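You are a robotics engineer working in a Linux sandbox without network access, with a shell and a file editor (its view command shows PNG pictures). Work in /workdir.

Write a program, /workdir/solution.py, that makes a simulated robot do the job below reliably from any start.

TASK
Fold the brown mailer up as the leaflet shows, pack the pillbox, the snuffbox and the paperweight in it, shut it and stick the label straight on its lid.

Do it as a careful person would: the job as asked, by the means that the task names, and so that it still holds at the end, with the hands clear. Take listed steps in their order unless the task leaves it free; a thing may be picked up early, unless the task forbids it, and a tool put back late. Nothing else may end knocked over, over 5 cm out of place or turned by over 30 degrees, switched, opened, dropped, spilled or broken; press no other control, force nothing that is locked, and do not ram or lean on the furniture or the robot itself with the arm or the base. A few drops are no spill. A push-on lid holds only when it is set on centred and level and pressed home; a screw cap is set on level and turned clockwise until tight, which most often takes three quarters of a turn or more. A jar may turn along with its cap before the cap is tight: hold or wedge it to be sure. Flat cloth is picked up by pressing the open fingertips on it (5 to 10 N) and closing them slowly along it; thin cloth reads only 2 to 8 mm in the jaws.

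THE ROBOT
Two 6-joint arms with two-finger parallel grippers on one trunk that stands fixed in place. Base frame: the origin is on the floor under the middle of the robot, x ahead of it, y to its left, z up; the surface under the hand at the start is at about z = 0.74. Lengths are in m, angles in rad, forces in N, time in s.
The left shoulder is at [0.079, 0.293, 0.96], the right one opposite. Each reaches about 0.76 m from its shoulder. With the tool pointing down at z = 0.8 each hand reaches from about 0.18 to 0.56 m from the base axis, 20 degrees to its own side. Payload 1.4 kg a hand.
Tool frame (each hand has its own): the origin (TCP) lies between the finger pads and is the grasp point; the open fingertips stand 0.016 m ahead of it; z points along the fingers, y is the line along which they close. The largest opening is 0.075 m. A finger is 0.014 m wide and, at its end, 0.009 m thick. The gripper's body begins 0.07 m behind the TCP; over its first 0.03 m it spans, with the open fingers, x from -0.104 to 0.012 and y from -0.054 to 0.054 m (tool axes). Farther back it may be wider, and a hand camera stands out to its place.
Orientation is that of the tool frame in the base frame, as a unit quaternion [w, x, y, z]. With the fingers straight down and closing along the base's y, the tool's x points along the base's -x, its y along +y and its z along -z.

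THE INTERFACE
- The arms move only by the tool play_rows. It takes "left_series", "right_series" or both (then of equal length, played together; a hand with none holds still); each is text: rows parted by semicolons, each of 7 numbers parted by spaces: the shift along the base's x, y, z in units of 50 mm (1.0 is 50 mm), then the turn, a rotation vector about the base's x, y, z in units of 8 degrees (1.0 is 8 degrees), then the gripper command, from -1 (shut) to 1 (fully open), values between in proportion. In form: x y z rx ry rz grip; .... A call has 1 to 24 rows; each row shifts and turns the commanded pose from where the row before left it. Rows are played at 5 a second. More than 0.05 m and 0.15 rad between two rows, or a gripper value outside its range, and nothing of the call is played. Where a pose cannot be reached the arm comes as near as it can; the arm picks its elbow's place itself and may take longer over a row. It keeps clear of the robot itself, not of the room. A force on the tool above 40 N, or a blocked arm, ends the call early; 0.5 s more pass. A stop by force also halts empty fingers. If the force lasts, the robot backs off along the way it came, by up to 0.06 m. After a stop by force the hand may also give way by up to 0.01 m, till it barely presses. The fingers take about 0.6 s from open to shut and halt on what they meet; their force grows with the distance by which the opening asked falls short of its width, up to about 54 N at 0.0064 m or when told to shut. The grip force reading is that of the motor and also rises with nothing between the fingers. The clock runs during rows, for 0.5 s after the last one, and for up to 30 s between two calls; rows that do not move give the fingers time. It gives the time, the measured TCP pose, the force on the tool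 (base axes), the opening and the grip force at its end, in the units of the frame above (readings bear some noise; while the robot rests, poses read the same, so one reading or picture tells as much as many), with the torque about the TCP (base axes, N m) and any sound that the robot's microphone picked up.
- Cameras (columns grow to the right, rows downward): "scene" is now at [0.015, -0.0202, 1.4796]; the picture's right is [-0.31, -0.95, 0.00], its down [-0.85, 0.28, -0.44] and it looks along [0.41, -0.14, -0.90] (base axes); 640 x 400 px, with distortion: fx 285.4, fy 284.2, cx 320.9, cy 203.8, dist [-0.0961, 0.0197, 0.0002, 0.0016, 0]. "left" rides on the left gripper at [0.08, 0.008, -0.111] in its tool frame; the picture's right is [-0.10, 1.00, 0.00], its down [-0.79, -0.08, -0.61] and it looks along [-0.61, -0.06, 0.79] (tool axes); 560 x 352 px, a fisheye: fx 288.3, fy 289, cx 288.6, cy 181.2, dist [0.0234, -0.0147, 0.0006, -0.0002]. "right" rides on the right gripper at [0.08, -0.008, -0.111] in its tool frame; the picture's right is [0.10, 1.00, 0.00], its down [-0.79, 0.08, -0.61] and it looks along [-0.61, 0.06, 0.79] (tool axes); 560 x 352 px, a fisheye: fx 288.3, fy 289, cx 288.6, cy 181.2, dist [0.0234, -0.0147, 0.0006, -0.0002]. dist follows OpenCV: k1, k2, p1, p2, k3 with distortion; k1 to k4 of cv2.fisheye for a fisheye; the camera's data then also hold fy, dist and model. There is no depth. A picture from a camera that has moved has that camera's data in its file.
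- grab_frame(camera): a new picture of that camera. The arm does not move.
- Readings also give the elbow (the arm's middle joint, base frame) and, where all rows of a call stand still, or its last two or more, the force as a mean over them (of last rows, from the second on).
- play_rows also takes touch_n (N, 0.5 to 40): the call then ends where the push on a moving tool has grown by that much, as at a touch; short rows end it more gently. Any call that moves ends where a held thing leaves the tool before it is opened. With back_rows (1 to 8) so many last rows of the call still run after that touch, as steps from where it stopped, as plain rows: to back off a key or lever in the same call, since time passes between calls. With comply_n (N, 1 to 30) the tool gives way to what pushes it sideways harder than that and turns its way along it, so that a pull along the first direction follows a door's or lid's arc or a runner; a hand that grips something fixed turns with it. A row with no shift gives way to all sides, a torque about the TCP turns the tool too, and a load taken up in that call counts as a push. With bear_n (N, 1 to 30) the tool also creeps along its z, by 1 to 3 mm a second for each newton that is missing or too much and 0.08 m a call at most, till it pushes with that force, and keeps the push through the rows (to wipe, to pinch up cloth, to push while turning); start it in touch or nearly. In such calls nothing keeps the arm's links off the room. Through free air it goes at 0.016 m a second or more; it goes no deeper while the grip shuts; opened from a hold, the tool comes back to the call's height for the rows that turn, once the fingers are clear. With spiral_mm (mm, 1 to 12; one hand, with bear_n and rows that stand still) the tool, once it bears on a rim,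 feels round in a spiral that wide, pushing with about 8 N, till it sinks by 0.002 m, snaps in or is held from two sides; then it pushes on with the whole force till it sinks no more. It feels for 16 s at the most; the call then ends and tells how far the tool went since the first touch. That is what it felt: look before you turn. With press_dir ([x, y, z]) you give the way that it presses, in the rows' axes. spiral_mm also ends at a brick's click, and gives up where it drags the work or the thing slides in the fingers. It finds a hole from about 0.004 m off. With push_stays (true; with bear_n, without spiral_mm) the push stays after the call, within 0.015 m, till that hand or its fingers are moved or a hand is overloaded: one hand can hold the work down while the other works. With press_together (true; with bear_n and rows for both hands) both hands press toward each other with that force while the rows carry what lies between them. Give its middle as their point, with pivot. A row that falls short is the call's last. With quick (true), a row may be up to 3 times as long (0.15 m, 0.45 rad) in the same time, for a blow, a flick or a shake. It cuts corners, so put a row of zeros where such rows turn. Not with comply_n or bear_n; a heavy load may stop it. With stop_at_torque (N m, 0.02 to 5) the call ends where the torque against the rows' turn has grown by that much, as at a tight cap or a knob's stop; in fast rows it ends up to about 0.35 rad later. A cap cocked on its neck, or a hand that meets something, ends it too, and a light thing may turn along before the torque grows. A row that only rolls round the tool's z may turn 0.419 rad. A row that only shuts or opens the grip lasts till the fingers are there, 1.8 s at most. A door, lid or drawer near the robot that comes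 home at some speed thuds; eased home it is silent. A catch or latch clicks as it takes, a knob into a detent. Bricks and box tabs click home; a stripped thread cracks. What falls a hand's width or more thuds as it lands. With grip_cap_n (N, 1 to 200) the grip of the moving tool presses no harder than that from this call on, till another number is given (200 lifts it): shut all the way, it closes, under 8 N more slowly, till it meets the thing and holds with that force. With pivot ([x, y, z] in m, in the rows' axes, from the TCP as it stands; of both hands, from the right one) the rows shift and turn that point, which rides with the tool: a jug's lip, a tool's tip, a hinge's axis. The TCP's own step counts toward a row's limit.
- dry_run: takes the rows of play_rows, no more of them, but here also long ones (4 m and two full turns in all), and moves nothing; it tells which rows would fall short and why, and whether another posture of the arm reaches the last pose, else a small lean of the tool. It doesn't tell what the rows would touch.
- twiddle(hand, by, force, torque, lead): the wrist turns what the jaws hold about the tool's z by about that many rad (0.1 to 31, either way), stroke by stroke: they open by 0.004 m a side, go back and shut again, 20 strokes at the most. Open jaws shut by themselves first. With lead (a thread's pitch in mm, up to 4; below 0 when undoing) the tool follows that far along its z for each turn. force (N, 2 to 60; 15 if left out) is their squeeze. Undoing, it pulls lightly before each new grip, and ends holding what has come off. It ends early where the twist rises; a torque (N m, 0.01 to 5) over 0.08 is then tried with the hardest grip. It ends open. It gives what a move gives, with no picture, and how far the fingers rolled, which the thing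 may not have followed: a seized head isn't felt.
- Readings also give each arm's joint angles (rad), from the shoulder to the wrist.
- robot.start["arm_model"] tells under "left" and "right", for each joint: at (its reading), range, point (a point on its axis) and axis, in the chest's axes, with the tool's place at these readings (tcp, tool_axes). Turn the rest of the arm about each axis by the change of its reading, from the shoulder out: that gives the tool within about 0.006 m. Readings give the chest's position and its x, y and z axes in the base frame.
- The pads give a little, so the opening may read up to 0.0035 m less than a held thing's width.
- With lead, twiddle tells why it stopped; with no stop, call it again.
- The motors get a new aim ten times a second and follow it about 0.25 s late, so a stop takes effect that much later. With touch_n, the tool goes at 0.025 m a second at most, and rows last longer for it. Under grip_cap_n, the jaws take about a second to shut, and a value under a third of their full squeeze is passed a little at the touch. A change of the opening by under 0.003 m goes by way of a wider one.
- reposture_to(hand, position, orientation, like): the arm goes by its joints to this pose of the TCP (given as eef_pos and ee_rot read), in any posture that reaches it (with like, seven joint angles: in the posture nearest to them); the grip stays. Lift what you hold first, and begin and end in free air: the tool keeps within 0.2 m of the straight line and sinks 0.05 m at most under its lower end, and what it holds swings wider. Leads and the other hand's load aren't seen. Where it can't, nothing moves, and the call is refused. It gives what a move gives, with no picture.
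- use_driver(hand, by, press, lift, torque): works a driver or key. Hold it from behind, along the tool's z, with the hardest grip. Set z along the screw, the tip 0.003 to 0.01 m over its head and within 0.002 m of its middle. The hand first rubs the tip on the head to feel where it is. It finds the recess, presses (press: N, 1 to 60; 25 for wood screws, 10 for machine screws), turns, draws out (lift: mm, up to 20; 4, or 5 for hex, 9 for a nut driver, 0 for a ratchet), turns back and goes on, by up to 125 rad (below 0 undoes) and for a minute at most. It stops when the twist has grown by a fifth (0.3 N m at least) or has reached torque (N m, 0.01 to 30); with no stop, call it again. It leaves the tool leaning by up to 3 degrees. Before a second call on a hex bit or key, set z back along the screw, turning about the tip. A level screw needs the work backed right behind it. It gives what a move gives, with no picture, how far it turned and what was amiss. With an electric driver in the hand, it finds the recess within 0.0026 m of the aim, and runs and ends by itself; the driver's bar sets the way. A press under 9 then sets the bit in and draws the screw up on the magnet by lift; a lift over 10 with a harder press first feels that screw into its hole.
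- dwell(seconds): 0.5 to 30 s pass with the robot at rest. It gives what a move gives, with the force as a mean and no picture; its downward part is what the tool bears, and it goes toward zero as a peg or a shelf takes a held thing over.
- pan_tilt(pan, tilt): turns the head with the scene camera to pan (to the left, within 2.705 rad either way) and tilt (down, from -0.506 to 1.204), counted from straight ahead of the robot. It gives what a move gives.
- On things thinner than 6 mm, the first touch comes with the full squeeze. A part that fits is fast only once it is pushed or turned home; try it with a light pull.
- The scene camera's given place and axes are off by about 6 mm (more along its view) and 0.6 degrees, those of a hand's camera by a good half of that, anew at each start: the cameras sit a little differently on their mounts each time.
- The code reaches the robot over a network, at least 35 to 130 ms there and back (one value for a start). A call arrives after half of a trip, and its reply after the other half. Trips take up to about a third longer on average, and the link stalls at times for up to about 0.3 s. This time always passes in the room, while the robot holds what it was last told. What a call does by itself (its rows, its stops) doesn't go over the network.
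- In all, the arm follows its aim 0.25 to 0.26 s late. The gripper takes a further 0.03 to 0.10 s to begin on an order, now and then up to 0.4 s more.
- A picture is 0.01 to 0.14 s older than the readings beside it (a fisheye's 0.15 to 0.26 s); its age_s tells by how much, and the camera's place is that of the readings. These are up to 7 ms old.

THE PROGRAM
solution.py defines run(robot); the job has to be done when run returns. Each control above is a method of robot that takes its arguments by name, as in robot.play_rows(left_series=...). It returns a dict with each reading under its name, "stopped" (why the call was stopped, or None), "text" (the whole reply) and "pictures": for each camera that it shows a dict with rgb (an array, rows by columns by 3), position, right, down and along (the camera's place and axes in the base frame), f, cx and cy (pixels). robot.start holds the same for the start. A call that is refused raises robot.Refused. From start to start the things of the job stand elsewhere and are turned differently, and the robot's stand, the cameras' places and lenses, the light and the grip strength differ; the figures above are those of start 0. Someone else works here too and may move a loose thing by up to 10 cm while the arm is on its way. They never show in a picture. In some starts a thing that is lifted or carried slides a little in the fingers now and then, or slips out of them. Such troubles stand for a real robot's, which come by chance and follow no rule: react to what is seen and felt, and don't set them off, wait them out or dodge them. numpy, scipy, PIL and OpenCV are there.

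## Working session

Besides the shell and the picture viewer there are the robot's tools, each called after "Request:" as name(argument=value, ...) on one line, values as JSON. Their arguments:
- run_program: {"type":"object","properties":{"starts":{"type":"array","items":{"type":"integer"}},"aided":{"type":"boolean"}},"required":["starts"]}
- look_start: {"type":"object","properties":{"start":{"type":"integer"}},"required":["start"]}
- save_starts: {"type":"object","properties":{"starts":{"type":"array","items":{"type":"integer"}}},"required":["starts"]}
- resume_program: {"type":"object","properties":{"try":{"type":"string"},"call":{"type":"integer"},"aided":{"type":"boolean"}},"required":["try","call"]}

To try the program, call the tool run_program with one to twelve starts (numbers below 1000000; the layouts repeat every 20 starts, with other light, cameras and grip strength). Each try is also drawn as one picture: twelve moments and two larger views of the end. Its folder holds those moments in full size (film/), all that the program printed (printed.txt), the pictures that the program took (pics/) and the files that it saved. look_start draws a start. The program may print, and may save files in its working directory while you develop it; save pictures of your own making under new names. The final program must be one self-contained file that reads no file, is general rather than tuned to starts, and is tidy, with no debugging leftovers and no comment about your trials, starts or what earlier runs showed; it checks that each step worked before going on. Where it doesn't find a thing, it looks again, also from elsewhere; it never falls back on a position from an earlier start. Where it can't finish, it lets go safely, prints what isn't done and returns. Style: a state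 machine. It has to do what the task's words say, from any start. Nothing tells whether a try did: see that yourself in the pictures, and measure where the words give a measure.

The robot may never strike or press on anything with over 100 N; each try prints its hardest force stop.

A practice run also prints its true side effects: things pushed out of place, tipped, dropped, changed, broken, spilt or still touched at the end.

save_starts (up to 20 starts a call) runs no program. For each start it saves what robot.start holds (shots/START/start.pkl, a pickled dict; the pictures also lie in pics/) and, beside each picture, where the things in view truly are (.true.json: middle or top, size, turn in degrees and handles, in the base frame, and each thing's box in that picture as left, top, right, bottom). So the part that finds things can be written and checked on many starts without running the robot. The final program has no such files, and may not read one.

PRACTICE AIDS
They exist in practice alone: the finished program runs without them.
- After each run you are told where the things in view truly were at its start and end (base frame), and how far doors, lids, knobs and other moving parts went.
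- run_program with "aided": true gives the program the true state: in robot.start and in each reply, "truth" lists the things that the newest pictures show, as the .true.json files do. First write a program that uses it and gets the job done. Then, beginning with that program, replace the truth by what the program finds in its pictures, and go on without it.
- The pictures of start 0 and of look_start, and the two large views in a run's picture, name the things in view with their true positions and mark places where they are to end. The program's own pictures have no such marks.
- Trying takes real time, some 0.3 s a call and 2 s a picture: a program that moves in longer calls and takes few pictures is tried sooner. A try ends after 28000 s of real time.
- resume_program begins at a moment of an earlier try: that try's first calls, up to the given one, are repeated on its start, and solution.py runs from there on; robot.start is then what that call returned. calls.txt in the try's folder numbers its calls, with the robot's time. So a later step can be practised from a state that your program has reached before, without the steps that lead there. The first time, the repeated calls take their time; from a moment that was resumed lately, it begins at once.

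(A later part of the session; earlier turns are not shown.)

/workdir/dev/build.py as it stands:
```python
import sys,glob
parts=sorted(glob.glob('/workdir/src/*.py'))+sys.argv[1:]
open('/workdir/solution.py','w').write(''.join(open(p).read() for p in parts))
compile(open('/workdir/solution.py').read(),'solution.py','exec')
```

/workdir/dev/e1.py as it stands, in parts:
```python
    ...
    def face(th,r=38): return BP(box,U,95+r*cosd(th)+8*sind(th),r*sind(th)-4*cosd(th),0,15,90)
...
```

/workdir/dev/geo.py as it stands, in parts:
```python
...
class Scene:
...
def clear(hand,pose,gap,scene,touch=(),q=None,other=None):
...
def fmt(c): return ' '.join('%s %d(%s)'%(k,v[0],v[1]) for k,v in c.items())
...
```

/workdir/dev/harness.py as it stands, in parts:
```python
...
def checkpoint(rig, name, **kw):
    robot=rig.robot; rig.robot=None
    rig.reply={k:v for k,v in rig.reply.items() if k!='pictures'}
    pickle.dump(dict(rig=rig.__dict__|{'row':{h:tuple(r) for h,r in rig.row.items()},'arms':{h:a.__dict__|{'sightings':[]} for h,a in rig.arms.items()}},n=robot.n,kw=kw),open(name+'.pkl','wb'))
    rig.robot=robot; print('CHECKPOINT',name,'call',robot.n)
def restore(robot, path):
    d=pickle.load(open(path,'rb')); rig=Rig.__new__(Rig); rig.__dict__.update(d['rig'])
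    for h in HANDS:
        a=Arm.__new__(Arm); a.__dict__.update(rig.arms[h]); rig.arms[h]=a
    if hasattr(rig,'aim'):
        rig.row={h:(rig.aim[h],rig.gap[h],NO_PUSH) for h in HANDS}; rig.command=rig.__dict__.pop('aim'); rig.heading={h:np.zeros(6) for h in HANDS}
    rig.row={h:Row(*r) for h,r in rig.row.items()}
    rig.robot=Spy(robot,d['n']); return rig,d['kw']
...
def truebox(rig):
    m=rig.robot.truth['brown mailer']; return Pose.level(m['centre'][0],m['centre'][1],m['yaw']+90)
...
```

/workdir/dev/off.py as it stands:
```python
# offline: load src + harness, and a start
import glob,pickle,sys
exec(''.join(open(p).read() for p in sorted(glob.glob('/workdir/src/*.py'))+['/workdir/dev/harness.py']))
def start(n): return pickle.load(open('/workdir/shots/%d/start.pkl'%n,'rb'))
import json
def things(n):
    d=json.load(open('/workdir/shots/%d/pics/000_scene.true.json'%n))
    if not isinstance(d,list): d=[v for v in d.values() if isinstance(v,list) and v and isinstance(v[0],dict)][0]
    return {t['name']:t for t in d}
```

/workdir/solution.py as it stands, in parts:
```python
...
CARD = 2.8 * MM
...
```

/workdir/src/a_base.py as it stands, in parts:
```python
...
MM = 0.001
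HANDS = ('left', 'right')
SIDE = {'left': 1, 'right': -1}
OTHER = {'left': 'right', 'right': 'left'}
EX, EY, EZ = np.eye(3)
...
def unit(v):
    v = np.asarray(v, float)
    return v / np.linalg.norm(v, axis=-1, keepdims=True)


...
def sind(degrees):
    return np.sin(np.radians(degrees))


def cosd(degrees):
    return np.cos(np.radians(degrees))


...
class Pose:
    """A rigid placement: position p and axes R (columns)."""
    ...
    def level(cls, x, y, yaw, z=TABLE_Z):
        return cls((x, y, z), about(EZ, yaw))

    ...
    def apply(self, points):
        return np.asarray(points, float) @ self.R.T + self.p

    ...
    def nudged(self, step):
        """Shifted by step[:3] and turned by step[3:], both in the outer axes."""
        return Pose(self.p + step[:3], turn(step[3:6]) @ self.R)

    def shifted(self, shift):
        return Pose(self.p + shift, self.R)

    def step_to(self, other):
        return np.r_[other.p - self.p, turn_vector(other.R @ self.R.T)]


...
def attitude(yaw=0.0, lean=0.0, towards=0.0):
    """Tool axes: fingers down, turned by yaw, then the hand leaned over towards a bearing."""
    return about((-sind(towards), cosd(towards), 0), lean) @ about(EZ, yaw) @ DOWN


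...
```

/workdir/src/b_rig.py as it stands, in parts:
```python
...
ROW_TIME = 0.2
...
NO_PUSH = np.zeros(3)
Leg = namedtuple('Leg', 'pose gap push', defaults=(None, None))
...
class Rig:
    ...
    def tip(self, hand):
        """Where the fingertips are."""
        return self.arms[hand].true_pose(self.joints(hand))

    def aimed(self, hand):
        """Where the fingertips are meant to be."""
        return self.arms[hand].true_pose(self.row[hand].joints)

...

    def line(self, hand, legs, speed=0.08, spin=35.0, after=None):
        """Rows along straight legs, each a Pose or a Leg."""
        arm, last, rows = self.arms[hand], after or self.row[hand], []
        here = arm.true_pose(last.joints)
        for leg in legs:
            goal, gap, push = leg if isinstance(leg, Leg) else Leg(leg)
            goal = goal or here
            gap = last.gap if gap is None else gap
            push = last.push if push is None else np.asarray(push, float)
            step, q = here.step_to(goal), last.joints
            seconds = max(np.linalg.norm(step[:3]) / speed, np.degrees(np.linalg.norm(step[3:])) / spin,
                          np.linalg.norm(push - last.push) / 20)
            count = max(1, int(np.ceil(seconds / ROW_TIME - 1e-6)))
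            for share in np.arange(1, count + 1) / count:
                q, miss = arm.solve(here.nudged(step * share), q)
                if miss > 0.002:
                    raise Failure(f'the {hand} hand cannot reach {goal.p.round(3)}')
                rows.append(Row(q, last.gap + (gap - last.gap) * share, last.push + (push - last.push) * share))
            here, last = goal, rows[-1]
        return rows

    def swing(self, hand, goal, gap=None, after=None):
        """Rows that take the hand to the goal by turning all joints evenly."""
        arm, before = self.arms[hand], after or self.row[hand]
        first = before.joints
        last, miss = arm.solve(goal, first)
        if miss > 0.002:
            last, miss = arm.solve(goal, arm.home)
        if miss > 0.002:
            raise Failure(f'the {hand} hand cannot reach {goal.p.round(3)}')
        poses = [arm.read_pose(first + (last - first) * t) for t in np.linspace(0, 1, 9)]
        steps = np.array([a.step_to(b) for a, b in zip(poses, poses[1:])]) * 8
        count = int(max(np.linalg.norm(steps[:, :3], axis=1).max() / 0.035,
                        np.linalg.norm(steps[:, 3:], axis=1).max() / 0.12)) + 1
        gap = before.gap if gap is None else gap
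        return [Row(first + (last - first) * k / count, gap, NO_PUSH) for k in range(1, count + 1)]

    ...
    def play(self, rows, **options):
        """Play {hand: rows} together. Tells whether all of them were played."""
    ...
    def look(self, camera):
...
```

View /workdir/v/top.png

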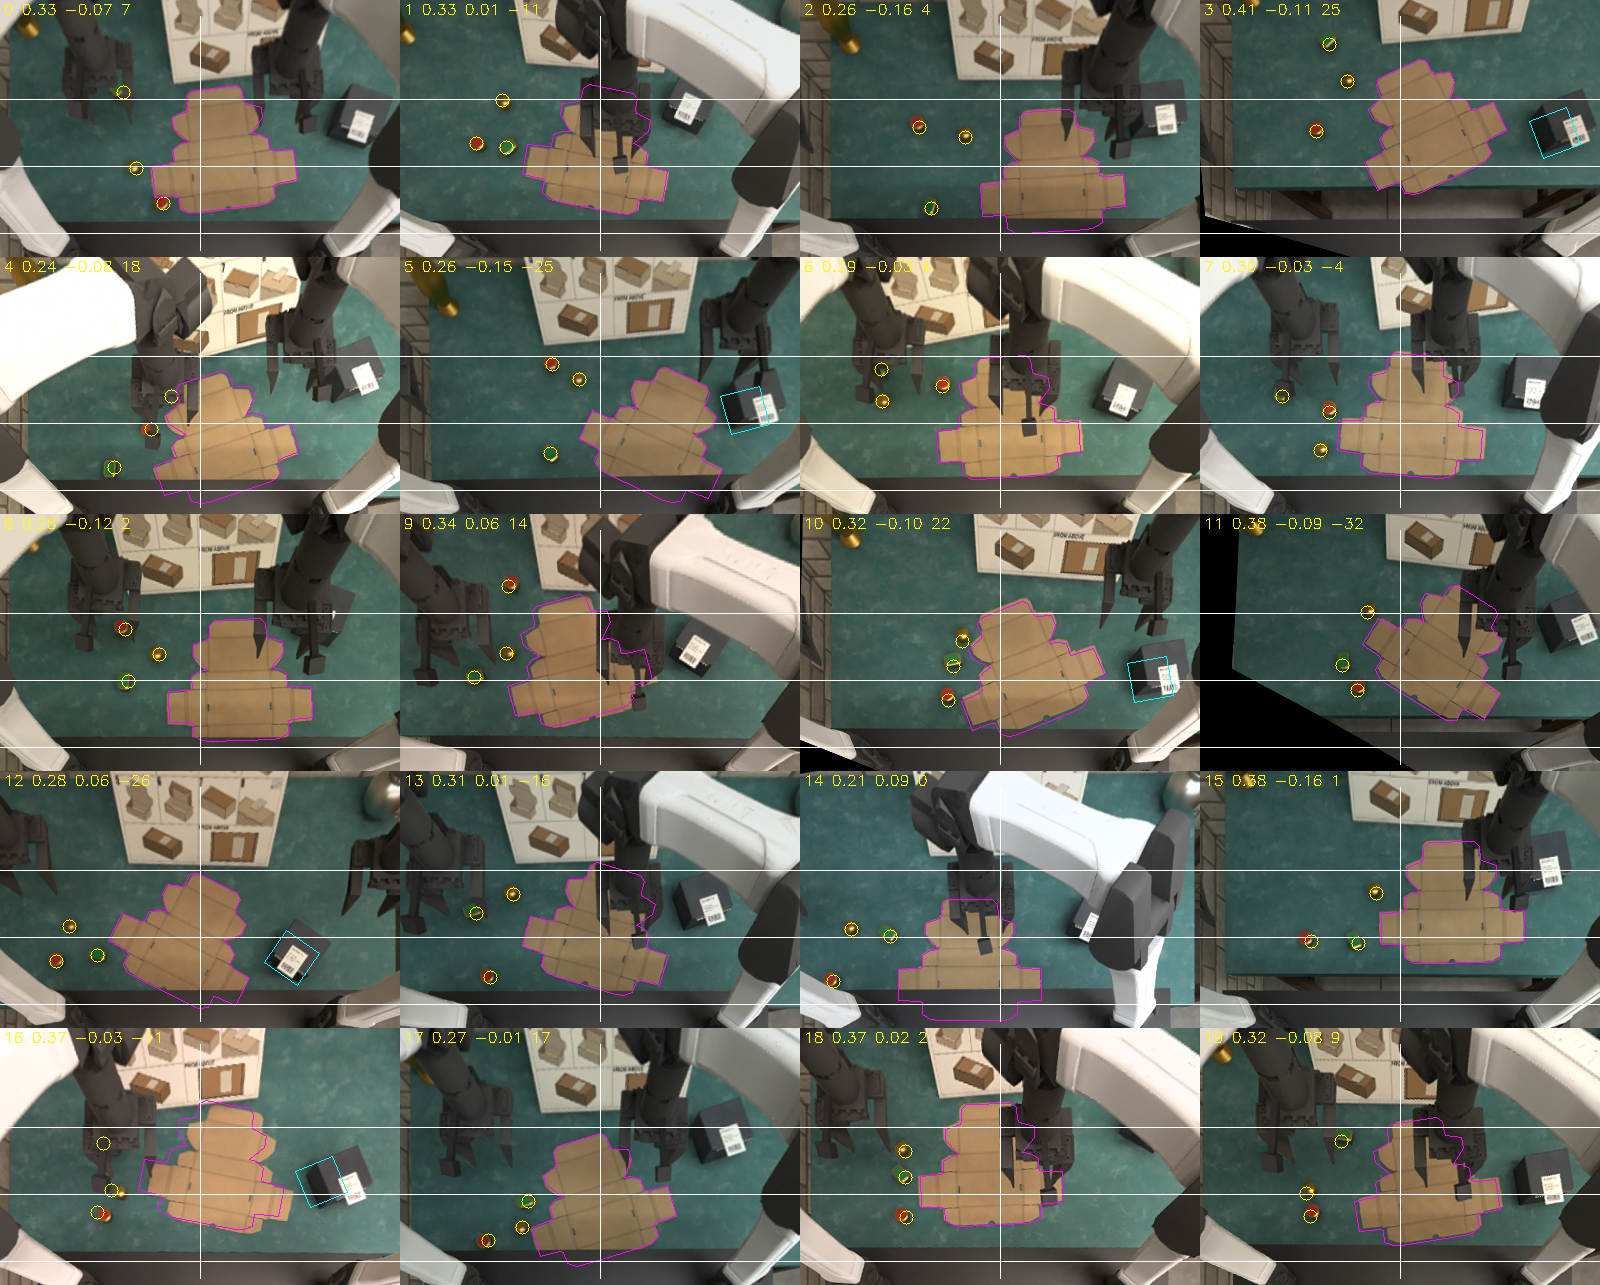

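View /workdir/start0/pics/000_scene.png

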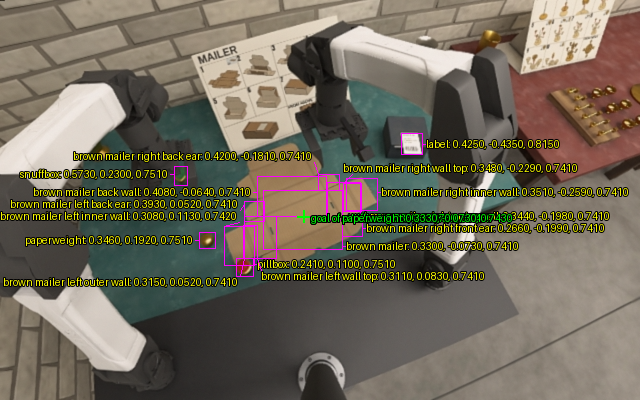

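View /workdir/runs/002_start0/pics/026_right.png

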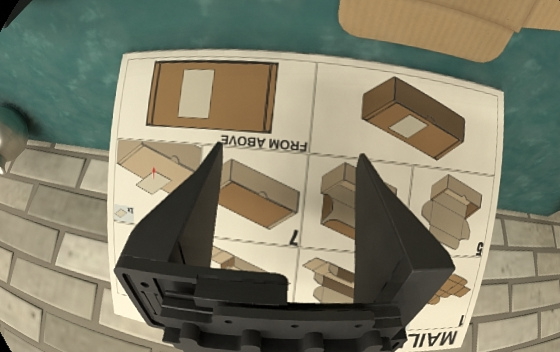

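```bash
cd /workdir && ls runs/024_start16 runs/024_start16/film v && cat runs/024_start16/printed.txt | tail -20 && python3 -c "
exec(open('dev/off.py').read())
for k,v in things(16).items(): print(k,v)
s=start(16); print(s['arm_model']['right']); print(s.keys())
"
```

```text
runs/024_start16:
calls.txt
ear.pkl
film
film.png
klog.pkl
pics
printed.txt
solution.py

runs/024_start16/film:
00_74s.png
01_74s.png
02_88s.png
03_94s.png
04_99s.png
05_104s.png
06_156s.png
07_192s.png
08_227s.png
09_241s.png
10_288s.png
11_288s.png

v:
a.png
geo.png
leaf_a.png
m0.png
m12.png
m16.png
m4.png
m8.png
mosaic.png
s0.png
sc.png
top.png
push [-75. 148.  -1.] T-4.7 w-0.0 lag 25 mm 4 deg
50 [-75. 131.  35.] T0.8 w49.3 lag 32 mm 6 deg
off [-74. 142.  64.] T1.0 w20.9 lag 4 mm 0 deg
CHECKPOINT ear call 60
max 129.1 129.1 hold 0 rest 64.8
max 132.8 133.4 hold 5 rest 77.6
max 133.8 134.1 hold 10 rest 79.7
max 133.6 134.4 hold 30 rest 79.9
max 133.7 134.4 hold 30 rest 80.0
max 133.7 134.6 hold 30 rest 80.1
max 151.9 151.9 hold 0 rest 83.6
max 153.8 153.8 hold 0 rest 86.2
max 154.0 154.1 hold 10 rest 92.2
wait [-74. 151.  26.] T-0.4 w92.2 lag 2 mm 0 deg
brown mailer {'name': 'brown mailer', 'centre': [0.369, -0.034, 0.741], 'size': [0.196, 0.103, 0.003], 'yaw': -101.0, 'tilt': 0, 'foot_top_z': [0.74, 0.743], 'box': [293, 196, 369, 239]}
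pillbox {'name': 'pillbox', 'centre': [0.295, 0.306, 0.751], 'size': [0.04, 0.04, 0.022], 'yaw': -124.0, 'tilt': 0, 'foot_top_z': [0.74, 0.762], 'box': [194, 241, 212, 258]}
brown mailer inside {'name': 'brown mailer inside', 'top': [0.373, -0.035, 0.743], 'size': [0.152, 0.076], 'yaw': -101.0}
snuffbox {'name': 'snuffbox', 'centre': [0.502, 0.289, 0.751], 'size': [0.034, 0.05, 0.022], 'yaw': -43.0, 'tilt': 0, 'foot_top_z': [0.74, 0.762]}
paperweight {'name': 'paperweight', 'centre': [0.364, 0.264, 0.751], 'size': [0.038, 0.038, 0.023], 'yaw': -109.0, 'tilt': 0, 'foot_top_z': [0.74, 0.763], 'box': [213, 218, 229, 232]}
label {'name': 'label', 'centre': [0.346, -0.382, 0.815], 'size': [0.05, 0.075, 0.0], 'yaw': -68.0, 'tilt': 0, 'foot_top_z': [0.815, 0.816], 'box': [454, 189, 487, 220]}
label feeder {'name': 'label feeder', 'centre': [0.388, -0.365, 0.777], 'size': [0.12, 0.118, 0.075], 'yaw': -68.0, 'tilt': 0, 'foot_top_z': [0.74, 0.815], 'box': [420, 166, 489, 227]}
brown mailer left front ear {'name': 'brown mailer left front ear', 'centre': [0.316, 0.096, 0.741], 'handles': [[0.323, 0.112, 0.741]], 'moves': 'turns', 'axis': [0.98, -0.2, 0.0], 'pivot': [0.31, 0.075, 0.741], 'now': -0.0, 'shut_open': [90.0, 0.0], 'box': [273, 230, 294, 249]}
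brown mailer left inner wall {'name': 'brown mailer left inner wall', 'centre': [0.406, 0.149, 0.741], 'handles': [[0.41, 0.168, 0.741]], 'moves': 'turns', 'axis': [0.98, -0.2, 0.0], 'pivot': [0.401, 0.123, 0.741], 'now': -0.0, 'shut_open': [90.0, 0.0], 'box': [251, 194, 277, 227]}
brown mailer left wall top {'name': 'brown mailer left wall top', 'centre': [0.4, 0.12, 0.741], 'moves': 'turns', 'axis': [0.98, -0.2, 0.0], 'pivot': [0.399, 0.117, 0.741], 'now': -0.0, 'shut_open': [90.0, 0.0], 'box': [270, 195, 280, 227]}
brown mailer left outer wall {'name': 'brown mailer left outer wall', 'centre': [0.394, 0.09, 0.741], 'moves': 'turns', 'axis': [0.98, -0.2, 0.0], 'pivot': [0.389, 0.063, 0.741], 'now': -0.0, 'shut_open': [90.0, 0.0], 'box': [272, 194, 299, 231]}
brown mailer front wall {'name': 'brown mailer front wall', 'centre': [0.292, -0.018, 0.741], 'moves': 'turns', 'axis': [0.2, 0.98, 0.0], 'pivot': [0.319, -0.024, 0.741], 'now': 0.0, 'shut_open': [90.0, 0.0], 'box': [289, 231, 366, 260]}
brown mailer left back ear {'name': 'brown mailer left back ear', 'centre': [0.469, 0.066, 0.741], 'handles': [[0.468, 0.084, 0.741]], 'moves': 'turns', 'axis': [0.98, -0.2, 0.0], 'pivot': [0.466, 0.044, 0.741], 'now': 0.0, 'shut_open': [90.0, 0.0], 'box': [284, 180, 303, 196]}
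brown mailer right inner wall {'name': 'brown mailer right inner wall', 'centre': [0.333, -0.217, 0.741], 'handles': [[0.329, -0.236, 0.741]], 'moves': 'turns', 'axis': [-0.98, 0.2, 0.0], 'pivot': [0.338, -0.191, 0.741], 'now': 0.0, 'shut_open': [90.0, 0.0], 'box': [390, 208, 412, 243]}
brown mailer back wall {'name': 'brown mailer back wall', 'centre': [0.447, -0.049, 0.741], 'moves': 'turns', 'axis': [-0.2, -0.98, 0.0], 'pivot': [0.42, -0.044, 0.741], 'now': -0.0, 'shut_open': [90.0, 0.0], 'box': [300, 180, 370, 204]}
brown mailer right wall top {'name': 'brown mailer right wall top', 'centre': [0.339, -0.188, 0.741], 'moves': 'turns', 'axis': [-0.98, 0.2, 0.0], 'pivot': [0.339, -0.184, 0.741], 'now': -0.0, 'shut_open': [90.0, 0.0], 'box': [388, 208, 392, 241]}
{'at': [-0.45536, 0.09268, 0.0, 1.67674, 1.36136, 1.58441, -0.45326], 'range': [[-2.58309, 3.01942], [-1.53589, 2.05949], [0.0, 0.0], [0.03491, 3.05433], [-1.53589, 1.53589], [0.03491, 3.10669], [-2.05949, 2.05949]], 'point': [[0.06, -0.3, -0.0409], [0.078, -0.3088, 0.0], [0.078, -0.3088, 0.0], [0.0999, -0.3195, 0.2629], [0.3263, -0.4303, 0.2734], [0.3624, -0.4481, 0.1998], [0.3271, -0.4313, 0.1641]], 'axis': [[0.0, 0.0, 1.0], [0.4398, 0.8981, 0.0], [0.0, 0.0, 0.0], [0.4398, 0.8981, 0.0], [0.4398, 0.8981, 0.0], [-0.8981, 0.4397, -0.0108], [0.0037, -0.017, -0.9998]], 'slides': [False, False, False, False, False, False, False], 'tcp': [0.2836, -0.4335, 0.0329], 'tool_axes': [[-1.0, 0.0021, -0.0037], [0.0022, 0.9999, -0.017], [0.0037, -0.017, -0.9998]]}
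dict_keys(['stopped', 'text', 'clock', 'left_eef_pos', 'left_ee_rot', 'left_wrist_force', 'left_torque', 'left_finger_gap', 'left_grip_force', 'left_joint angles', 'left_elbow', 'right_eef_pos', 'right_ee_rot', 'right_wrist_force', 'right_torque', 'right_finger_gap', 'right_grip_force', 'right_joint angles', 'right_elbow', 'chest position', 'chest axes', 'head pan, tilt', 'pictures', 'arm_model'])
```

```bash
cd /workdir && for r in 018 019 020 021 022; do echo == $r; cut -c1-170 runs/${r}_start16/printed.txt | tail -22; done; sed -n '/^def run/,$p' runs/022_start16/solution.py
```

```text
== 018
Traceback (most recent call last):
  File "solution.py", line 621, in run
    both([arc(t) for t in ths]); st(ths)
    ~~~~^^^^^^^^^^^^^^^^^^^^^^^
  File "solution.py", line 617, in both
    return rig.play({'right':r,'left':l})
           ~~~~~~~~^^^^^^^^^^^^^^^^^^^^^^
  File "solution.py", line 396, in play
    self.reply = self.robot.play_rows(**series, **options)
                 ~~~~~~~~~~~~~~~~~~~~^^^^^^^^^^^^^^^^^^^^^
  File "solution.py", line 553, in call
    r=getattr(s.r,name)(**k)
Refused: row 1 steps farther than a row can; nothing moved
== 019
push [-109.2  -50.6    1.4] F[-4.5 -1.4  5.7] w0.0 box [369 -34 741] -11 t0
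(0, 5, 10) [-94.2 -56.4   9.2] F[-5.6 -3.  -1.4] w7.4  box [378 -33 741] -5 t0
(15,) [-91.5 -57.3  13.6] F[-5.6 -1.5 -3.9] w11.5  box [379 -33 741] -4 t0
(20,) [-90.  -57.6  15.7] F[-6.9 -2.9 -3.9] w13.8  box [379 -33 741] -4 t0
(30,) [-36.4 -23.1  50. ] F[ 1.3  1.2 -1. ] w0.0  box [380 -33 741] -3 t0
== 020
push [-109.2  -23.4    2.1] F[-6.1 -0.1  0.7] T-0.7 w0.3 box [369 -34 741] -11 t0
(0, 5, 10) [-103.4  -22.1   11.8] F[-13.7  -2.4  -1.8] T4.2 w10.0 box [369 -34 741] -11 t0
   [call 59] stopped in row 1 (right hand): the arm was blocked (hand on something outside); the commanded pose is now the measured one ['stopped in row 1 (right hand): t
(15,) [-120.   -29.2   14.5] F[ 0.3 -0.1  0.3] T-0.3 w-0.6 box [369 -36 742] -11 t0
== 021
   [call 55] None ["right hand out of reach, approached as far as the arm can: row 10 (row 10: the arm would meet the robot's body; short by 0.013 m and 0.052 rad)"]
push [-74. 148.  -1.] T-3.5 w-0.1 lag 25 mm 4 deg
   [call 58] None ["right hand out of reach, approached as far as the arm can: row 1 (row 1: the arm would meet the robot's body; short by 0.031 m and 0.105 rad)"]
(0, 5, 10) [-74. 148.  -1.] T-0.2 w-0.0 lag 0 mm 0 deg
== 022
push [-75. 148.  -0.] T-1.6 w-0.0 lag 25 mm 4 deg
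(0, 5, 10) [-74. 147.   7.] T0.4 w8.0 lag 36 mm 7 deg
(20,) [-74. 144.  16.] T0.1 w20.1 lag 37 mm 7 deg
(30,) [-75. 140.  25.] T1.6 w31.6 lag 36 mm 7 deg
(40,) [-74. 136.  31.] T2.2 w41.3 lag 34 mm 6 deg
(50,) [-74. 127.  38.] T1.0 w55.5 lag 28 mm 6 deg
(60,) [-75. 118.  43.] T2.3 w68.9 lag 22 mm 4 deg
off [-75. 135.  65.] T0.5 w32.2 lag 3 mm 0 deg
wait [-75. 135.  65.] T0.5 w32.2 lag 3 mm 0 deg
70 [-73. 110.  36.] T1.4 w79.9 lag 8 mm 1 deg
  back [-74. 137.  14.] T-0.5 w38.2 lag 5 mm 0 deg
90 [-74.  99.  37.] T1.6 w96.6 lag 8 mm 1 deg
  back [-75. 134.  18.] T-1.1 w44.1 lag 4 mm 0 deg
105 [-74.  89.  37.] T1.3 w110.1 lag 6 mm 1 deg
  back [-75. 129.  25.] T0.4 w55.4 lag 2 mm 0 deg
120 [-74.  80.  33.] T2.4 w123.3 lag 6 mm 0 deg
  back [-75. 122.  31.] T0.6 w65.6 lag 1 mm 0 deg
135 [-75.  73.  28.] T2.1 w136.4 lag 6 mm 1 deg
  back [-75. 113.  35.] T-0.0 w77.9 lag 2 mm 0 deg
wait [-75. 113.  35.] T-0.0 w77.4 lag 2 mm 0 deg
def run(robot):
    rig,kw=restore(robot,'/workdir/runs/007_start16/cal.pkl'); box=kw['box']
    U=-74
    H=lambda u,v,z: BP(box,u,v,z,70,30,285)
    rig.play({'right':rig.swing('right',H(U+15,-10,80),0)})
    rig.move('right',[H(U+15,-10,12),H(U+15,-10,3),Leg(None,push=box.R@(0,0,-20))])
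    def st(tag):
        t=rig.tip('left'); p=box.local(t.p)*1000; klog(rig)
        F=np.array(rig.reply['left_wrist_force'])@box.R; w=rig.robot.truth['left front ear']['now']
        print(tag,'%s T%.1f w%.1f'%(p.round(),F[1]*sind(w)-F[2]*cosd(w),w),lag(rig,'left'))
    R=lambda v,z: BP(box,U,v,z,0,0,0)
    if not rig.play({'left':rig.swing('left',R(155,30),0)}): return
    rig.move('left',[R(155,8),Leg(R(153,0.5),push=(0,0,-1.5)),Leg(R(147,0.5),push=box.R@(0,-5,-2))],0.05); st('push')
    p=box.local(rig.tip('left').p)*1000
    def both(legs):
        r=rig.line('left',legs); l=[rig.row['right']._replace(push=np.r_[-0.7*x.push[:2],-20]) for x in r]
        return rig.play({'left':r,'right':l})
    def arc(th,C=7):
        T=min(0.11*th,2.5); return Leg(R(p[1]-48*(1-cosd(th)),p[2]+48*sind(th)),push=box.R@(0,-C*cosd(th)-T*sind(th),-C*sind(th)+T*cosd(th)))
    for ths in ((0,5,10),(20,),(30,),(40,),(50,),(60,)):
        both([arc(t) for t in ths]); st(ths)
        if rig.robot.truth['left front ear']['now']<2: return
    both([Leg(None,push=(0,0,0)),R(135,65)]); st('off')
    rig.robot.dwell(seconds=5); st('wait')
    def face(th,r=38): return BP(box,U,95+r*cosd(th)+8*sind(th),r*sind(th)-4*cosd(th),0,15,90)
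    rig.move('left',[R(160,60),R(160,15),Leg(face(40),push=box.R@(0,-1,1))])
    for th in (70,90,105,120,135):
        both([Leg(face(t),push=box.R@(0,-2.5*sind(t),2.5*cosd(t))) for t in (th-20,th-10,th)]); st(th)
        both([Leg(face(th-25),push=(0,0,0)),face(max(th-60,25))]); st('  back')
    rig.robot.dwell(seconds=20); st('wait')
    rig.look('scene')
```

```bash
cd /workdir
cat > src/e_moves.py <<'EOF'


# ------------------------------------------------------------ basic moves

class Side:
    """The mailer's frame as one hand sees it, in mm: u towards the lid, w out to that hand's side, z up.

    An attitude is (yaw, lean, towards): yaw 90 has the camera outwards; towards 90 leans the hand
    outwards and 180 towards the robot.
    """

    def __init__(self, box, hand):
        self.box, self.hand, self.sign = box, hand, SIDE[hand]

    def pose(self, point, att):
        yaw, lean, towards = att
        axes = attitude(-self.sign * yaw, lean, self.sign * towards)
        return self.box * Pose(np.multiply(point, (MM, self.sign * MM, MM)), axes)

    def leg(self, point, att, push=(0, 0, 0), gap=None):
        push = self.box.R @ np.multiply(push, (1, self.sign, 1))
        return Leg(self.pose(point, att), None if gap is None else gap * MM, push)

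    def local(self, point):
        return self.box.local(point) * (1, self.sign, 1) / MM


def hold_down(rig, side, point, att, force=24.0, height=70):
    """Press on the card with the shut fingertips."""
    point = np.array(point, float)
    rows = rig.swing(side.hand, side.pose(point + height * EZ, att), 0)
    rows += rig.line(side.hand, [side.leg(point + 12 * EZ, att)], after=rows[-1])
    rows += rig.line(side.hand, [side.leg(point, att), side.leg(point, att, -force * EZ)], 0.04, after=rows[-1])
    return rig.play({side.hand: rows})


def let_up(rig, hand, shift):
    """Rows that take the push off and draw the hand back."""
    return rig.line(hand, [Leg(None, push=NO_PUSH), rig.aimed(hand).shifted(shift)], 0.12)


def stroke(rig, hand, legs, speed=0.06, spin=35.0):
    """Move one hand through legs while the other, if it holds the card down, takes up its sideways push."""
    rows = {hand: rig.line(hand, legs, speed, spin)}
    holder = rig.row[OTHER[hand]]
    if holder.push[2] < -5:
        rows[OTHER[hand]] = [holder._replace(push=np.r_[-0.6 * row.push[:2], holder.push[2]]) for row in rows[hand]]
    return rig.play(rows)


def drag(rig, box, goal, u):
    """Slide the card over the table under the fingertips of both hands."""
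    press, rows = 9.0, {}
    step = box.step_to(goal)
    count = 2 + int(np.linalg.norm(step[:3]) / 0.015 + abs(step[5]) / 0.1)
    for hand in HANDS:
        side = Side(box, hand)
        first = side.pose((u, 72, CARD), (0, 0, 0))
        axes = attitude(-SIDE[hand] * 15, 20, SIDE[hand] * 100)
        spots = [box.nudged(step * k / count).apply(box.local(first.p)) for k in range(count + 1)]
        pushes = [0.4 * press * unit(b - a + 1e-9) - press * EZ for a, b in zip(spots, spots[1:])]
        legs = [Pose(spots[0] + 0.012 * EZ, axes), Leg(Pose(spots[0], axes), push=-press * EZ)]
        legs += [Leg(Pose(spot, axes), push=push) for spot, push in zip(spots[1:], pushes)]
        legs += [Leg(None, push=-press * EZ), Leg(None, push=NO_PUSH), Pose(spots[-1] + 0.06 * EZ, axes)]
        rows[hand] = Pose(spots[0] + 0.07 * EZ, axes), legs
    rig.play({hand: rig.swing(hand, rows[hand][0], 0) for hand in HANDS})
    return rig.play(rig.together({hand: rows[hand][1] for hand in HANDS}))
EOF
python3 - <<'EOF'
import re
p='/workdir/src/b_rig.py'; s=open(p).read()
s=s.replace('''    def line(self, hand, legs, speed=0.08, spin=35.0, after=None):
        """Rows along straight legs, each a Pose or a Leg."""''','''    def line(self, hand, legs, speed=0.08, spin=35.0, after=None, least=1):
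        """Rows along straight legs, each a Pose or a Leg."""''')
s=s.replace("count = max(1, int(np.ceil(seconds / ROW_TIME - 1e-6)))","count = max(least, int(np.ceil(seconds / ROW_TIME - 1e-6)))")
s=s.replace('''    def swing(self''','''    def together(self, legs, speed=0.08):
        """Rows for {hand: legs} in which the hands end each leg at the same time."""
        rows = {hand: [self.row[hand]] for hand in legs}
        for pair in zip(*legs.values()):
            count = max(len(self.line(hand, [leg], speed, after=rows[hand][-1])) for hand, leg in zip(legs, pair))
            for hand, leg in zip(legs, pair):
                rows[hand] += self.line(hand, [leg], speed, after=rows[hand][-1], least=count)
        return {hand: rows[hand][1:] for hand in legs}

    def swing(self''')
open(p,'w').write(s)
EOF
cat > dev/g1.py <<'EOF'
exec(open('/workdir/dev/geo.py').read())
box=Pose.level(0.30,0,0); L,R=Side(box,'left'),Side(box,'right')
def pol(th,r,n=0): return np.array([WALL_U+r*cosd(th)+n*sind(th),0,1.4+r*sind(th)-n*cosd(th)])
for hatt in ((90,30,170),(90,35,150),(70,35,160)):
  hp=R.pose((0,0,3),hatt); print(hatt)
  fr=[]
  for th,r,att in ((0,148,(72,25,90)),(30,147,(72,25,90)),(60,145,(72,25,90)),(90,122,(72,25,90)),(110,118,(72,25,90)),(120,118,(72,25,90)),(153,118,(72,25,90))):
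    sc=Scene(box,{'back':max(th-4,0),'lid':8*(th>0)})
    c,hq=clear('right',hp,0,sc)
    wp=L.pose(pol(th,r,6*min(th/80,1))+(0,105,0),att)
    c2,q=clear('left',wp,0,sc,touch=('left wing',),other=('right',hp,0,hq))
    print(th,'H',fmt(c),'| W',fmt(c2))
EOF
python3 dev/g1.py
```

```text
(90, 30, 170)
0 H reach 57(j3) card 99() table 49(body) block 25(motor) | W reach 45(j4) card 99() table 57(cam) block 179(link) other 136(body)
30 H reach 57(j3) card 46(tip/back) table 49(body) block 25(motor) | W reach 38(j4) card 8(tip/lid) table 128(cam) block 207(link) other 108(body)
60 H reach 57(j3) card 44(tip/back) table 49(body) block 25(motor) | W reach 36(j4) card 7(tip/lid) table 180(cam) block 210(body) other 69(body)
90 H reach 57(j3) card 33(body/lid) table 49(body) block 25(motor) | W reach 45(j4) card 4(finger/left wing) table 179(cam) block 140(body) other 32(tip)
110 H reach 57(j3) card 5(body/lid) table 49(body) block 25(motor) | W reach 50(j4) card 6(finger/left wing) table 169(cam) block 99(body) other -5(tip)
120 H reach 57(j3) card -18(link) table 49(body) block 25(motor) | W reach 50(j3) card 7(tip/lid) table 162(cam) block 80(body) other -12(tip)
153 H reach 57(j3) card -11(body/lid) table 49(body) block 25(motor) | W reach 35(j3) card 8(tip/lid) table 115(cam) block 32(body) other -45(olink)
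(90, 35, 150)
0 H reach 43(j3) card 99() table 43(body) block 25(link) | W reach 45(j4) card 99() table 57(cam) block 179(link) other 144(body)
30 H reach 43(j3) card 44(tip/back) table 43(body) block 25(link) | W reach 38(j4) card 8(tip/lid) table 128(cam) block 207(link) other 123(body)
60 H reach 43(j3) card 43(tip/back) table 43(body) block 25(link) | W reach 36(j4) card 7(tip/lid) table 180(cam) block 210(body) other 74(body)
90 H reach 43(j3) card 33(body/lid) table 43(body) block 25(link) | W reach 45(j4) card 4(finger/left wing) table 179(cam) block 140(body) other 47(tip)
110 H reach 43(j3) card 4(body/lid) table 43(body) block 25(link) | W reach 50(j4) card 6(finger/left wing) table 169(cam) block 99(body) other 9(tip)
120 H reach 43(j3) card -16(body/lid) table 43(body) block 25(link) | W reach 50(j3) card 7(tip/lid) table 162(cam) block 80(body) other 5(tip)
153 H reach 43(j3) card -14(body/lid) table 43(body) block 25(link) | W reach 35(j3) card 8(tip/lid) table 115(cam) block 32(body) other -34(olink)
(70, 35, 160)
0 H reach 48(j3) card 99() table 45(body) block 18(cam) | W reach 45(j4) card 99() table 57(cam) block 179(link) other 131(body)
30 H reach 48(j3) card 38(tip/back) table 45(body) block 18(cam) | W reach 38(j4) card 8(tip/lid) table 128(cam) block 207(link) other 103(body)
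60 H reach 48(j3) card 36(tip/back) table 45(body) block 18(cam) | W reach 36(j4) card 7(tip/lid) table 180(cam) block 210(body) other 67(body)
90 H reach 48(j3) card 18(body/lid) table 45(body) block 18(cam) | W reach 45(j4) card 4(finger/left wing) table 179(cam) block 140(body) other 27(tip)
110 H reach 48(j3) card -13(body/lid) table 45(body) block 18(cam) | W reach 50(j4) card 6(finger/left wing) table 169(cam) block 99(body) other 9(tip)
120 H reach 48(j3) card -18(link) table 45(body) block 18(cam) | W reach 50(j3) card 7(tip/lid) table 162(cam) block 80(body) other 5(tip)
153 H reach 48(j3) card -13(body/tuck) table 45(body) block 18(cam) | W reach 35(j3) card 8(tip/lid) table 115(cam) block 32(body) other -50(olink)
```

```bash
cd /workdir && cat > dev/g1.py <<'EOF'
exec(open('/workdir/dev/geo.py').read())
def pol(th,r,n=0): return np.array([WALL_U+r*cosd(th)+n*sind(th),0,1.4+r*sind(th)-n*cosd(th)])
for bx,hp_,hatt,path in ((0.30,(0,0,3),(90,30,170),((0,148,(-72,5,150)),(30,147,(-72,5,150)),(60,145,(-72,5,150)),(90,140,(-72,5,150)))),
   (0.35,(-20,10,3),(90,45,175),((30,160,(-65,0,90)),(45,135,(-65,0,90)),(70,125,(-65,0,90)),(90,120,(-65,5,90)),(110,118,(-60,10,90)),(125,118,(-60,10,90)),(153,118,(-50,10,90)))),
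   (0.35,(-20,10,3),(90,45,175),((30,160,(72,25,90)),(45,135,(72,25,90)),(70,125,(72,25,90)),(90,120,(72,25,90)),(110,118,(72,25,90)),(125,118,(72,25,90)),(153,118,(72,25,90))))):
  box=Pose.level(bx,0,0); L,R=Side(box,'left'),Side(box,'right')
  hp=L.pose(hp_,hatt); print(bx,hatt)
  for th,r,att in path:
    sc=Scene(box,{'back':max(th-4,0) if r!=160 else 45,'lid':8*(th>0)})
    c,hq=clear('left',hp,0,sc)
    wp=R.pose(pol(th,r,6*min(th/80,1))+(0,105,0),att)
    c2,q=clear('right',wp,0,sc,touch=('right wing',),other=('left',hp,0,hq))
    print(th,'H',fmt(c),'| W',fmt(c2))
EOF
python3 dev/g1.py
```

```text
0.3 (90, 30, 170)
0 H reach 57(j3) card 99() table 49(body) block 25(motor) | W reach 27(j6) card 99() table 80(body) block 185(link) other 90(body)
30 H reach 57(j3) card 46(tip/back) table 49(body) block 25(motor) | W reach 26(j6) card 8(tip/lid) table 152(body) block 205(link) other 81(body)
60 H reach 57(j3) card 44(tip/back) table 49(body) block 25(motor) | W reach 24(j6) card 8(finger/tuck) table 203(body) block 202(body) other 51(body)
90 H reach 57(j3) card 33(body/lid) table 49(body) block 25(motor) | W reach 19(j6) card 12(tip/lid) table 220(body) block 132(body) other 27(tip)
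0.35 (90, 45, 175)
30 H reach 49(j5) card 52(tip/back) table 25(body) block 14(link) | W reach -13(j4) card 17(body/tuck) table 165(body) block 132(link) other 117(cam)
45 H reach 49(j5) card 52(tip/back) table 25(body) block 14(link) | W reach 17(j4) card 5(tip/lid) table 180(body) block 213(link) other 85(cam)
70 H reach 49(j5) card 47(tip/back) table 25(body) block 14(link) | W reach 23(j4) card 2(finger/right wing) table 203(body) block 225(cam) other 66(body)
90 H reach 49(j5) card 46(tip/back) table 25(body) block 14(link) | W reach 31(j4) card 1(finger/right wing) table 196(body) block 184(cam) other 58(tip)
110 H reach 49(j5) card 39(body/right wing) table 25(body) block 14(link) | W reach 36(j6) card 7(finger/right wing) table 178(body) block 136(cam) other 24(tip)
125 H reach 49(j5) card 12(body/right wing) table 25(body) block 14(link) | W reach 34(j6) card 9(tip/lid) table 165(body) block 108(cam) other 11(tip)
153 H reach 49(j5) card -16(body/tuck) table 25(body) block 14(link) | W reach 41(j6) card 8(tip/lid) table 125(body) block 64(cam) other -23(olink)
0.35 (90, 45, 175)
30 H reach 49(j5) card 52(tip/back) table 25(body) block 14(link) | W reach 20(j4) card 9(finger/tuck) table 135(cam) block 187(link) other 146(links)
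45 H reach 49(j5) card 52(tip/back) table 25(body) block 14(link) | W reach 30(j4) card 8(tip/lid) table 150(cam) block 221(link) other 122(body)
70 H reach 49(j5) card 47(tip/back) table 25(body) block 14(link) | W reach 35(j4) card 2(finger/tuck) table 172(cam) block 232(body) other 80(body)
90 H reach 49(j5) card 46(tip/back) table 25(body) block 14(link) | W reach 40(j4) card 2(finger/right wing) table 177(cam) block 190(body) other 72(body)
110 H reach 49(j5) card 39(body/right wing) table 25(body) block 14(link) | W reach 46(j4) card 6(finger/right wing) table 169(cam) block 149(body) other 41(tip)
125 H reach 49(j5) card 12(body/right wing) table 25(body) block 14(link) | W reach 51(j4) card 8(tip/lid) table 157(cam) block 121(body) other 15(tip)
153 H reach 49(j5) card -16(body/tuck) table 25(body) block 14(link) | W reach 45(j3) card 8(tip/lid) table 115(cam) block 82(body) other -16(finger)
```

```bash
cd /workdir && cat > src/f_walls.py <<'EOF'


# ------------------------------------------------- front and back walls

def hinged(hinge, out, angle, radius, behind=0.0):
    """A point on a flap that lay in the direction `out` from its hinge, or a little behind its outer face."""
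    out = np.array(out, float)
    return hinge + out * (radius * cosd(angle) + behind * sind(angle)) + EZ * (radius * sind(angle) - behind * cosd(angle))


def fold_push(out, angle, round_hinge, towards_hinge):
    """The force on such a flap, from its parts round the hinge and towards it."""
    return hinged(np.zeros(3), out, angle, -towards_hinge, -round_hinge)


def lift_edge(rig, side, hinge, out, radius, att, bite, bend, top, slant=(0, 0, 0)):
    """Push on a flat flap's cut edge with the side of a fingertip, and carry the edge up by friction."""
    hinge, out, slant = np.array(hinge, float), np.array(out, float), np.array(slant, float)
    edge = hinged(hinge, out, 0, radius) * (1, 1, 0)
    rows = rig.swing(side.hand, side.pose(edge + 13 * out + 60 * EZ, att), 0)
    rows += rig.line(side.hand, [side.leg(edge + 13 * out + 10 * EZ, att)], after=rows[-1])
    rig.play({side.hand: rows})
    stroke(rig, side.hand, [side.leg(edge + 11 * out, att, -1.5 * EZ), side.leg(edge + 4 * out, att, -5 * out - 2 * EZ)], 0.04)
    start = side.local(rig.tip(side.hand).p) - hinged(hinge, out, 0, radius)
    print('  start', start)
    angles = [0, 4, 8, 13] + list(np.linspace(20, top, int(top / 10)))
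    return [side.leg(hinged(hinge, out, a, radius) + start, att,
                     fold_push(out, a, bend * min(a / 16, 1), bite) + slant * cosd(a)) for a in angles]
EOF
cat > dev/e2.py <<'EOF'
def st(rig,box,tag):
    print(tag,*['%s %s'%(h[0],Side(box,h).local(rig.tip(h).p).round()) for h in HANDS],'|',angles(rig))
def run(robot):
    rig,kw=restore(robot,'/workdir/runs/007_start16/cal.pkl'); box=kw['box']
    rig.look('scene')
    drag(rig,box,Pose.level(0.30,0,0),60); box=truebox(rig); st(rig,box,'drag')
    L,R=Side(box,'left'),Side(box,'right')
    checkpoint(rig,'p1',box=box)
    rig.play({'left':rig.swing('left',L.pose((150,200,120),(72,25,90)))})
    hold_down(rig,R,(0,0,3),(90,30,170))
    att=(72,25,90)
    legs=lift_edge(rig,L,(WALL_U,104,1.4),EX,143,att,5,2.3,90,(0,-1.5,0))
    for part in (legs[:4],legs[4:7],legs[7:10],legs[10:]):
        stroke(rig,'left',part); st(rig,box,'lift')
    rig.look('scene')
    hinge=np.array((WALL_U,104,1.4))
    stroke(rig,'left',[L.leg(hinged(hinge,EX,a,r),att) for a,r in ((75,146),(55,150),(40,160))]+[L.leg((190,190,130),att)],0.1); st(rig,box,'off')
    rig.play({'right':let_up(rig,'right',(0,0,0.06))})
    rig.look('scene')
    drag(rig,truebox(rig),Pose.level(0.35,0,0),-75); box=truebox(rig); st(rig,box,'drag')
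    checkpoint(rig,'p2',box=box)
EOF
python3 dev/build.py dev/harness.py dev/e2.py
```

```text
(no output)
```

Request:
resume_program(try="007_start16", call=53, aided=true)

```text
start 16: the program crashed; ended at 90 s after 5 calls; force stops 1, the hardest at 40 N; side effects: parcel box is still touched; picture: runs/025_start16/film.png
truly, at the start (base frame, m): brown mailer middle [0.369, -0.034, 0.741], turned -101.0 degrees; pillbox middle [0.295, 0.306, 0.751], turned -124.0 degrees; brown mailer inside top [0.373, -0.035, 0.743], turned -101.0 degrees; snuffbox middle [0.502, 0.289, 0.751], turned -43.0 degrees; paperweight middle [0.364, 0.264, 0.751], turned -109.0 degrees; label middle [0.346, -0.382, 0.815], turned -68.0 degrees; label feeder middle [0.388, -0.365, 0.777], turned -68.0 degrees; brown mailer left front ear middle [0.316, 0.096, 0.741], turned to -0.0 degrees (shut 90.0, open 0.0); brown mailer left inner wall middle [0.406, 0.149, 0.741], turned to -0.0 degrees (shut 90.0, open 0.0); brown mailer left wall top middle [0.4, 0.12, 0.741], turned to -0.0 degrees (shut 90.0, open 0.0); brown mailer left outer wall middle [0.394, 0.09, 0.741], turned to -0.0 degrees (shut 90.0, open 0.0); brown mailer front wall middle [0.292, -0.018, 0.741], turned to 0.0 degrees (shut 90.0, open 0.0); brown mailer left back ear middle [0.469, 0.066, 0.741], turned to 0.0 degrees (shut 90.0, open 0.0); brown mailer right inner wall middle [0.333, -0.217, 0.741], turned to 0.0 degrees (shut 90.0, open 0.0); brown mailer back wall middle [0.447, -0.049, 0.741], turned to -0.0 degrees (shut 90.0, open 0.0); brown mailer right wall top middle [0.339, -0.188, 0.741], turned to -0.0 degrees (shut 90.0, open 0.0)
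truly, at the end (base frame, m): brown mailer middle [0.348, -0.021, 0.741], turned -98.0 degrees; pillbox middle [0.295, 0.306, 0.751], turned -124.0 degrees; brown mailer inside top [0.352, -0.022, 0.743], turned -98.0 degrees; snuffbox middle [0.502, 0.289, 0.751], turned -43.0 degrees; paperweight middle [0.364, 0.264, 0.751], turned -109.0 degrees; label middle [0.346, -0.382, 0.815], turned -68.0 degrees; brown mailer front wall middle [0.27, -0.01, 0.742], turned to 0.1 degrees (shut 90.0, open 0.0); brown mailer back wall middle [0.427, -0.032, 0.741], turned to 0.0 degrees (shut 90.0, open 0.0); brown mailer right outer wall middle [0.331, -0.146, 0.742], turned to 0.4 degrees (shut 90.0, open 0.0); brown mailer left outer wall middle [0.365, 0.104, 0.742], turned to 0.5 degrees (shut 90.0, open 0.0); brown mailer right front ear middle [0.255, -0.127, 0.742], turned to 0.2 degrees (shut 90.0, open 0.0); brown mailer left front ear middle [0.287, 0.106, 0.742], turned to 0.0 degrees (shut 90.0, open 0.0); brown mailer right back ear middle [0.409, -0.148, 0.742], turned to 1.2 degrees (shut 90.0, open 0.0); brown mailer left back ear middle [0.441, 0.085, 0.742], turned to 0.1 degrees (shut 90.0, open 0.0); brown mailer right wall top middle [0.327, -0.177, 0.742], turned to -0.0 degrees (shut 90.0, open 0.0); brown mailer left wall top middle [0.37, 0.134, 0.742], turned to -0.1 degrees (shut 90.0, open 0.0)
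truly, parts that move: brown mailer left front ear turns from 90 (shut) to 0 (open) degrees: -0 at the start, -0 to -0 on the way, 0 at the end; brown mailer left inner wall turns from 90 (shut) to 0 (open) degrees: -0 at the start, -0 to -0 on the way, -0 at the end; brown mailer left wall top turns from 90 (shut) to 0 (open) degrees: -0 at the start, -0.1 to -0 on the way, -0.1 at the end; brown mailer left outer wall turns from 90 (shut) to 0 (open) degrees: -0 at the start, -0 to 0.5 on the way, 0.5 at the end; brown mailer front wall turns from 90 (shut) to 0 (open) degrees: 0 at the start, 0 to 0.1 on the way, 0.1 at the end; brown mailer left back ear turns from 90 (shut) to 0 (open) degrees: 0 at the start, 0 to 0.1 on the way, 0.1 at the end; brown mailer right inner wall turns from 90 (shut) to 0 (open) degrees: 0 at the start, 0 to 0 on the way, -0 at the end; brown mailer back wall turns from 90 (shut) to 0 (open) degrees: -0 at the start, -0 to -0 on the way, 0 at the end
   [call 56] stopped in row 14 (left hand): the force on the tool passed its limit at 40 N (the readings are from after the stop); the commanded pose is now the measured one ['stopped in row 14 (left hand): the force on the tool passed its limit at 40 N (the readings are from after the stop); the commanded pose is now the measured one']
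drag l [49. 75.  8.] r [58. 71.  5.] | RBe=1 | box [348 -22 742] -8 t0
CHECKPOINT p1 call 56
Traceback (most recent call last):
  File "solution.py", line 772, in run
    legs=lift_edge(rig,L,(WALL_U,104,1.4),EX,143,att,5,2.3,90,(0,-1.5,0))
  File "solution.py", line 691, in lift_edge
    rows = rig.swing(side.hand, side.pose(edge + 13 * out + 60 * EZ, att), 0)
  File "solution.py", line 376, in swing
    raise Failure(f'the {hand} hand cannot reach {goal.p.round(3)}')
<run_path>.Failure: the left hand cannot reach [0.6 0.1 0.8]
```

View /workdir/runs/025_start16/film.png

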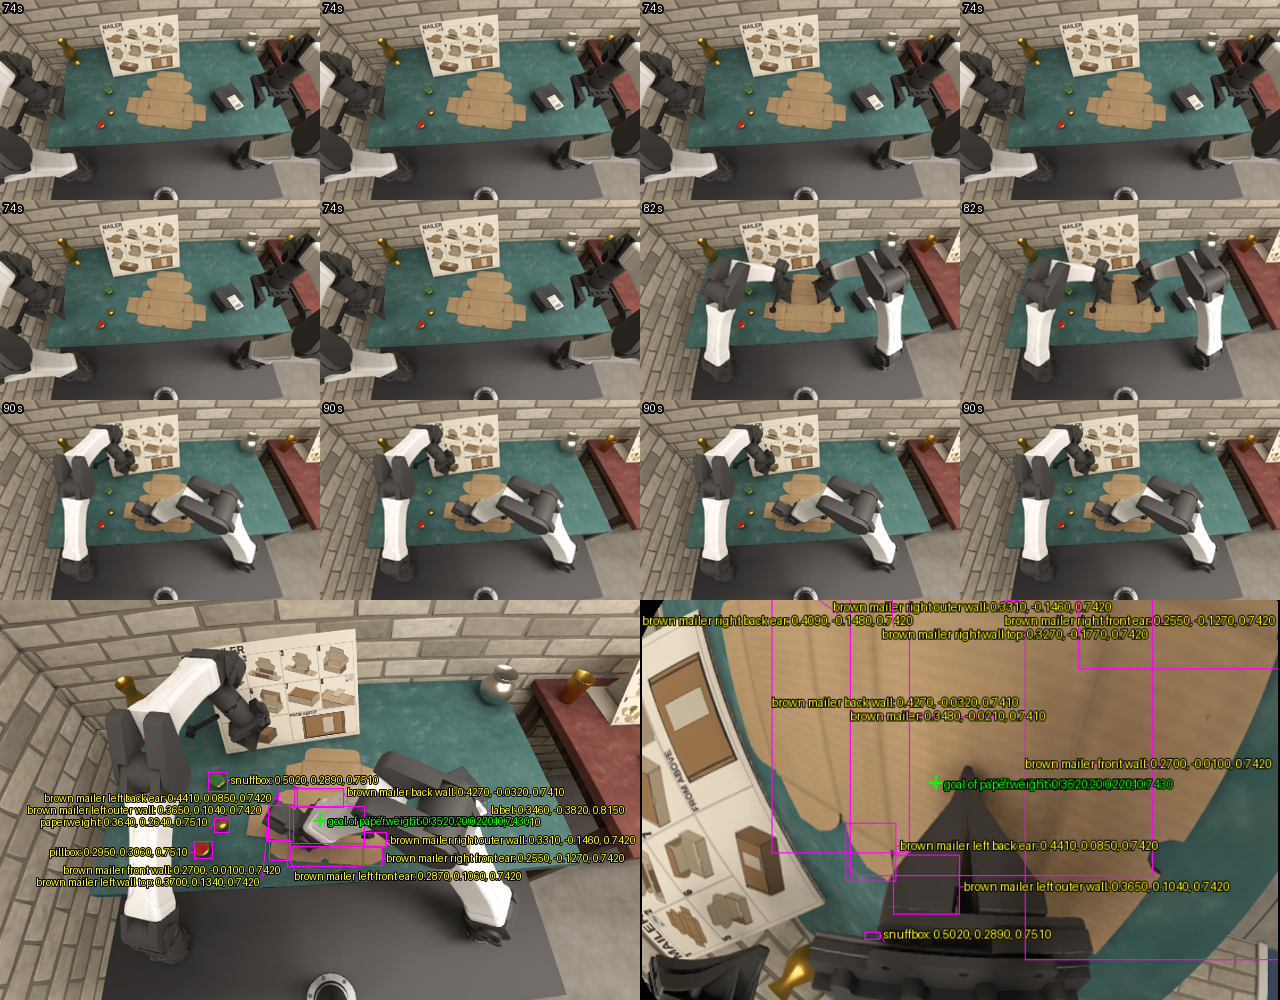

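```bash
cd /workdir && tail -5 runs/025_start16/calls.txt | cut -c1-2500
```

```text
54 74.2 s grab_frame
55 78.4 s play_rows
56 82.1 s play_rows
57 84.7 s play_rows
58 90.2 s play_rows
```

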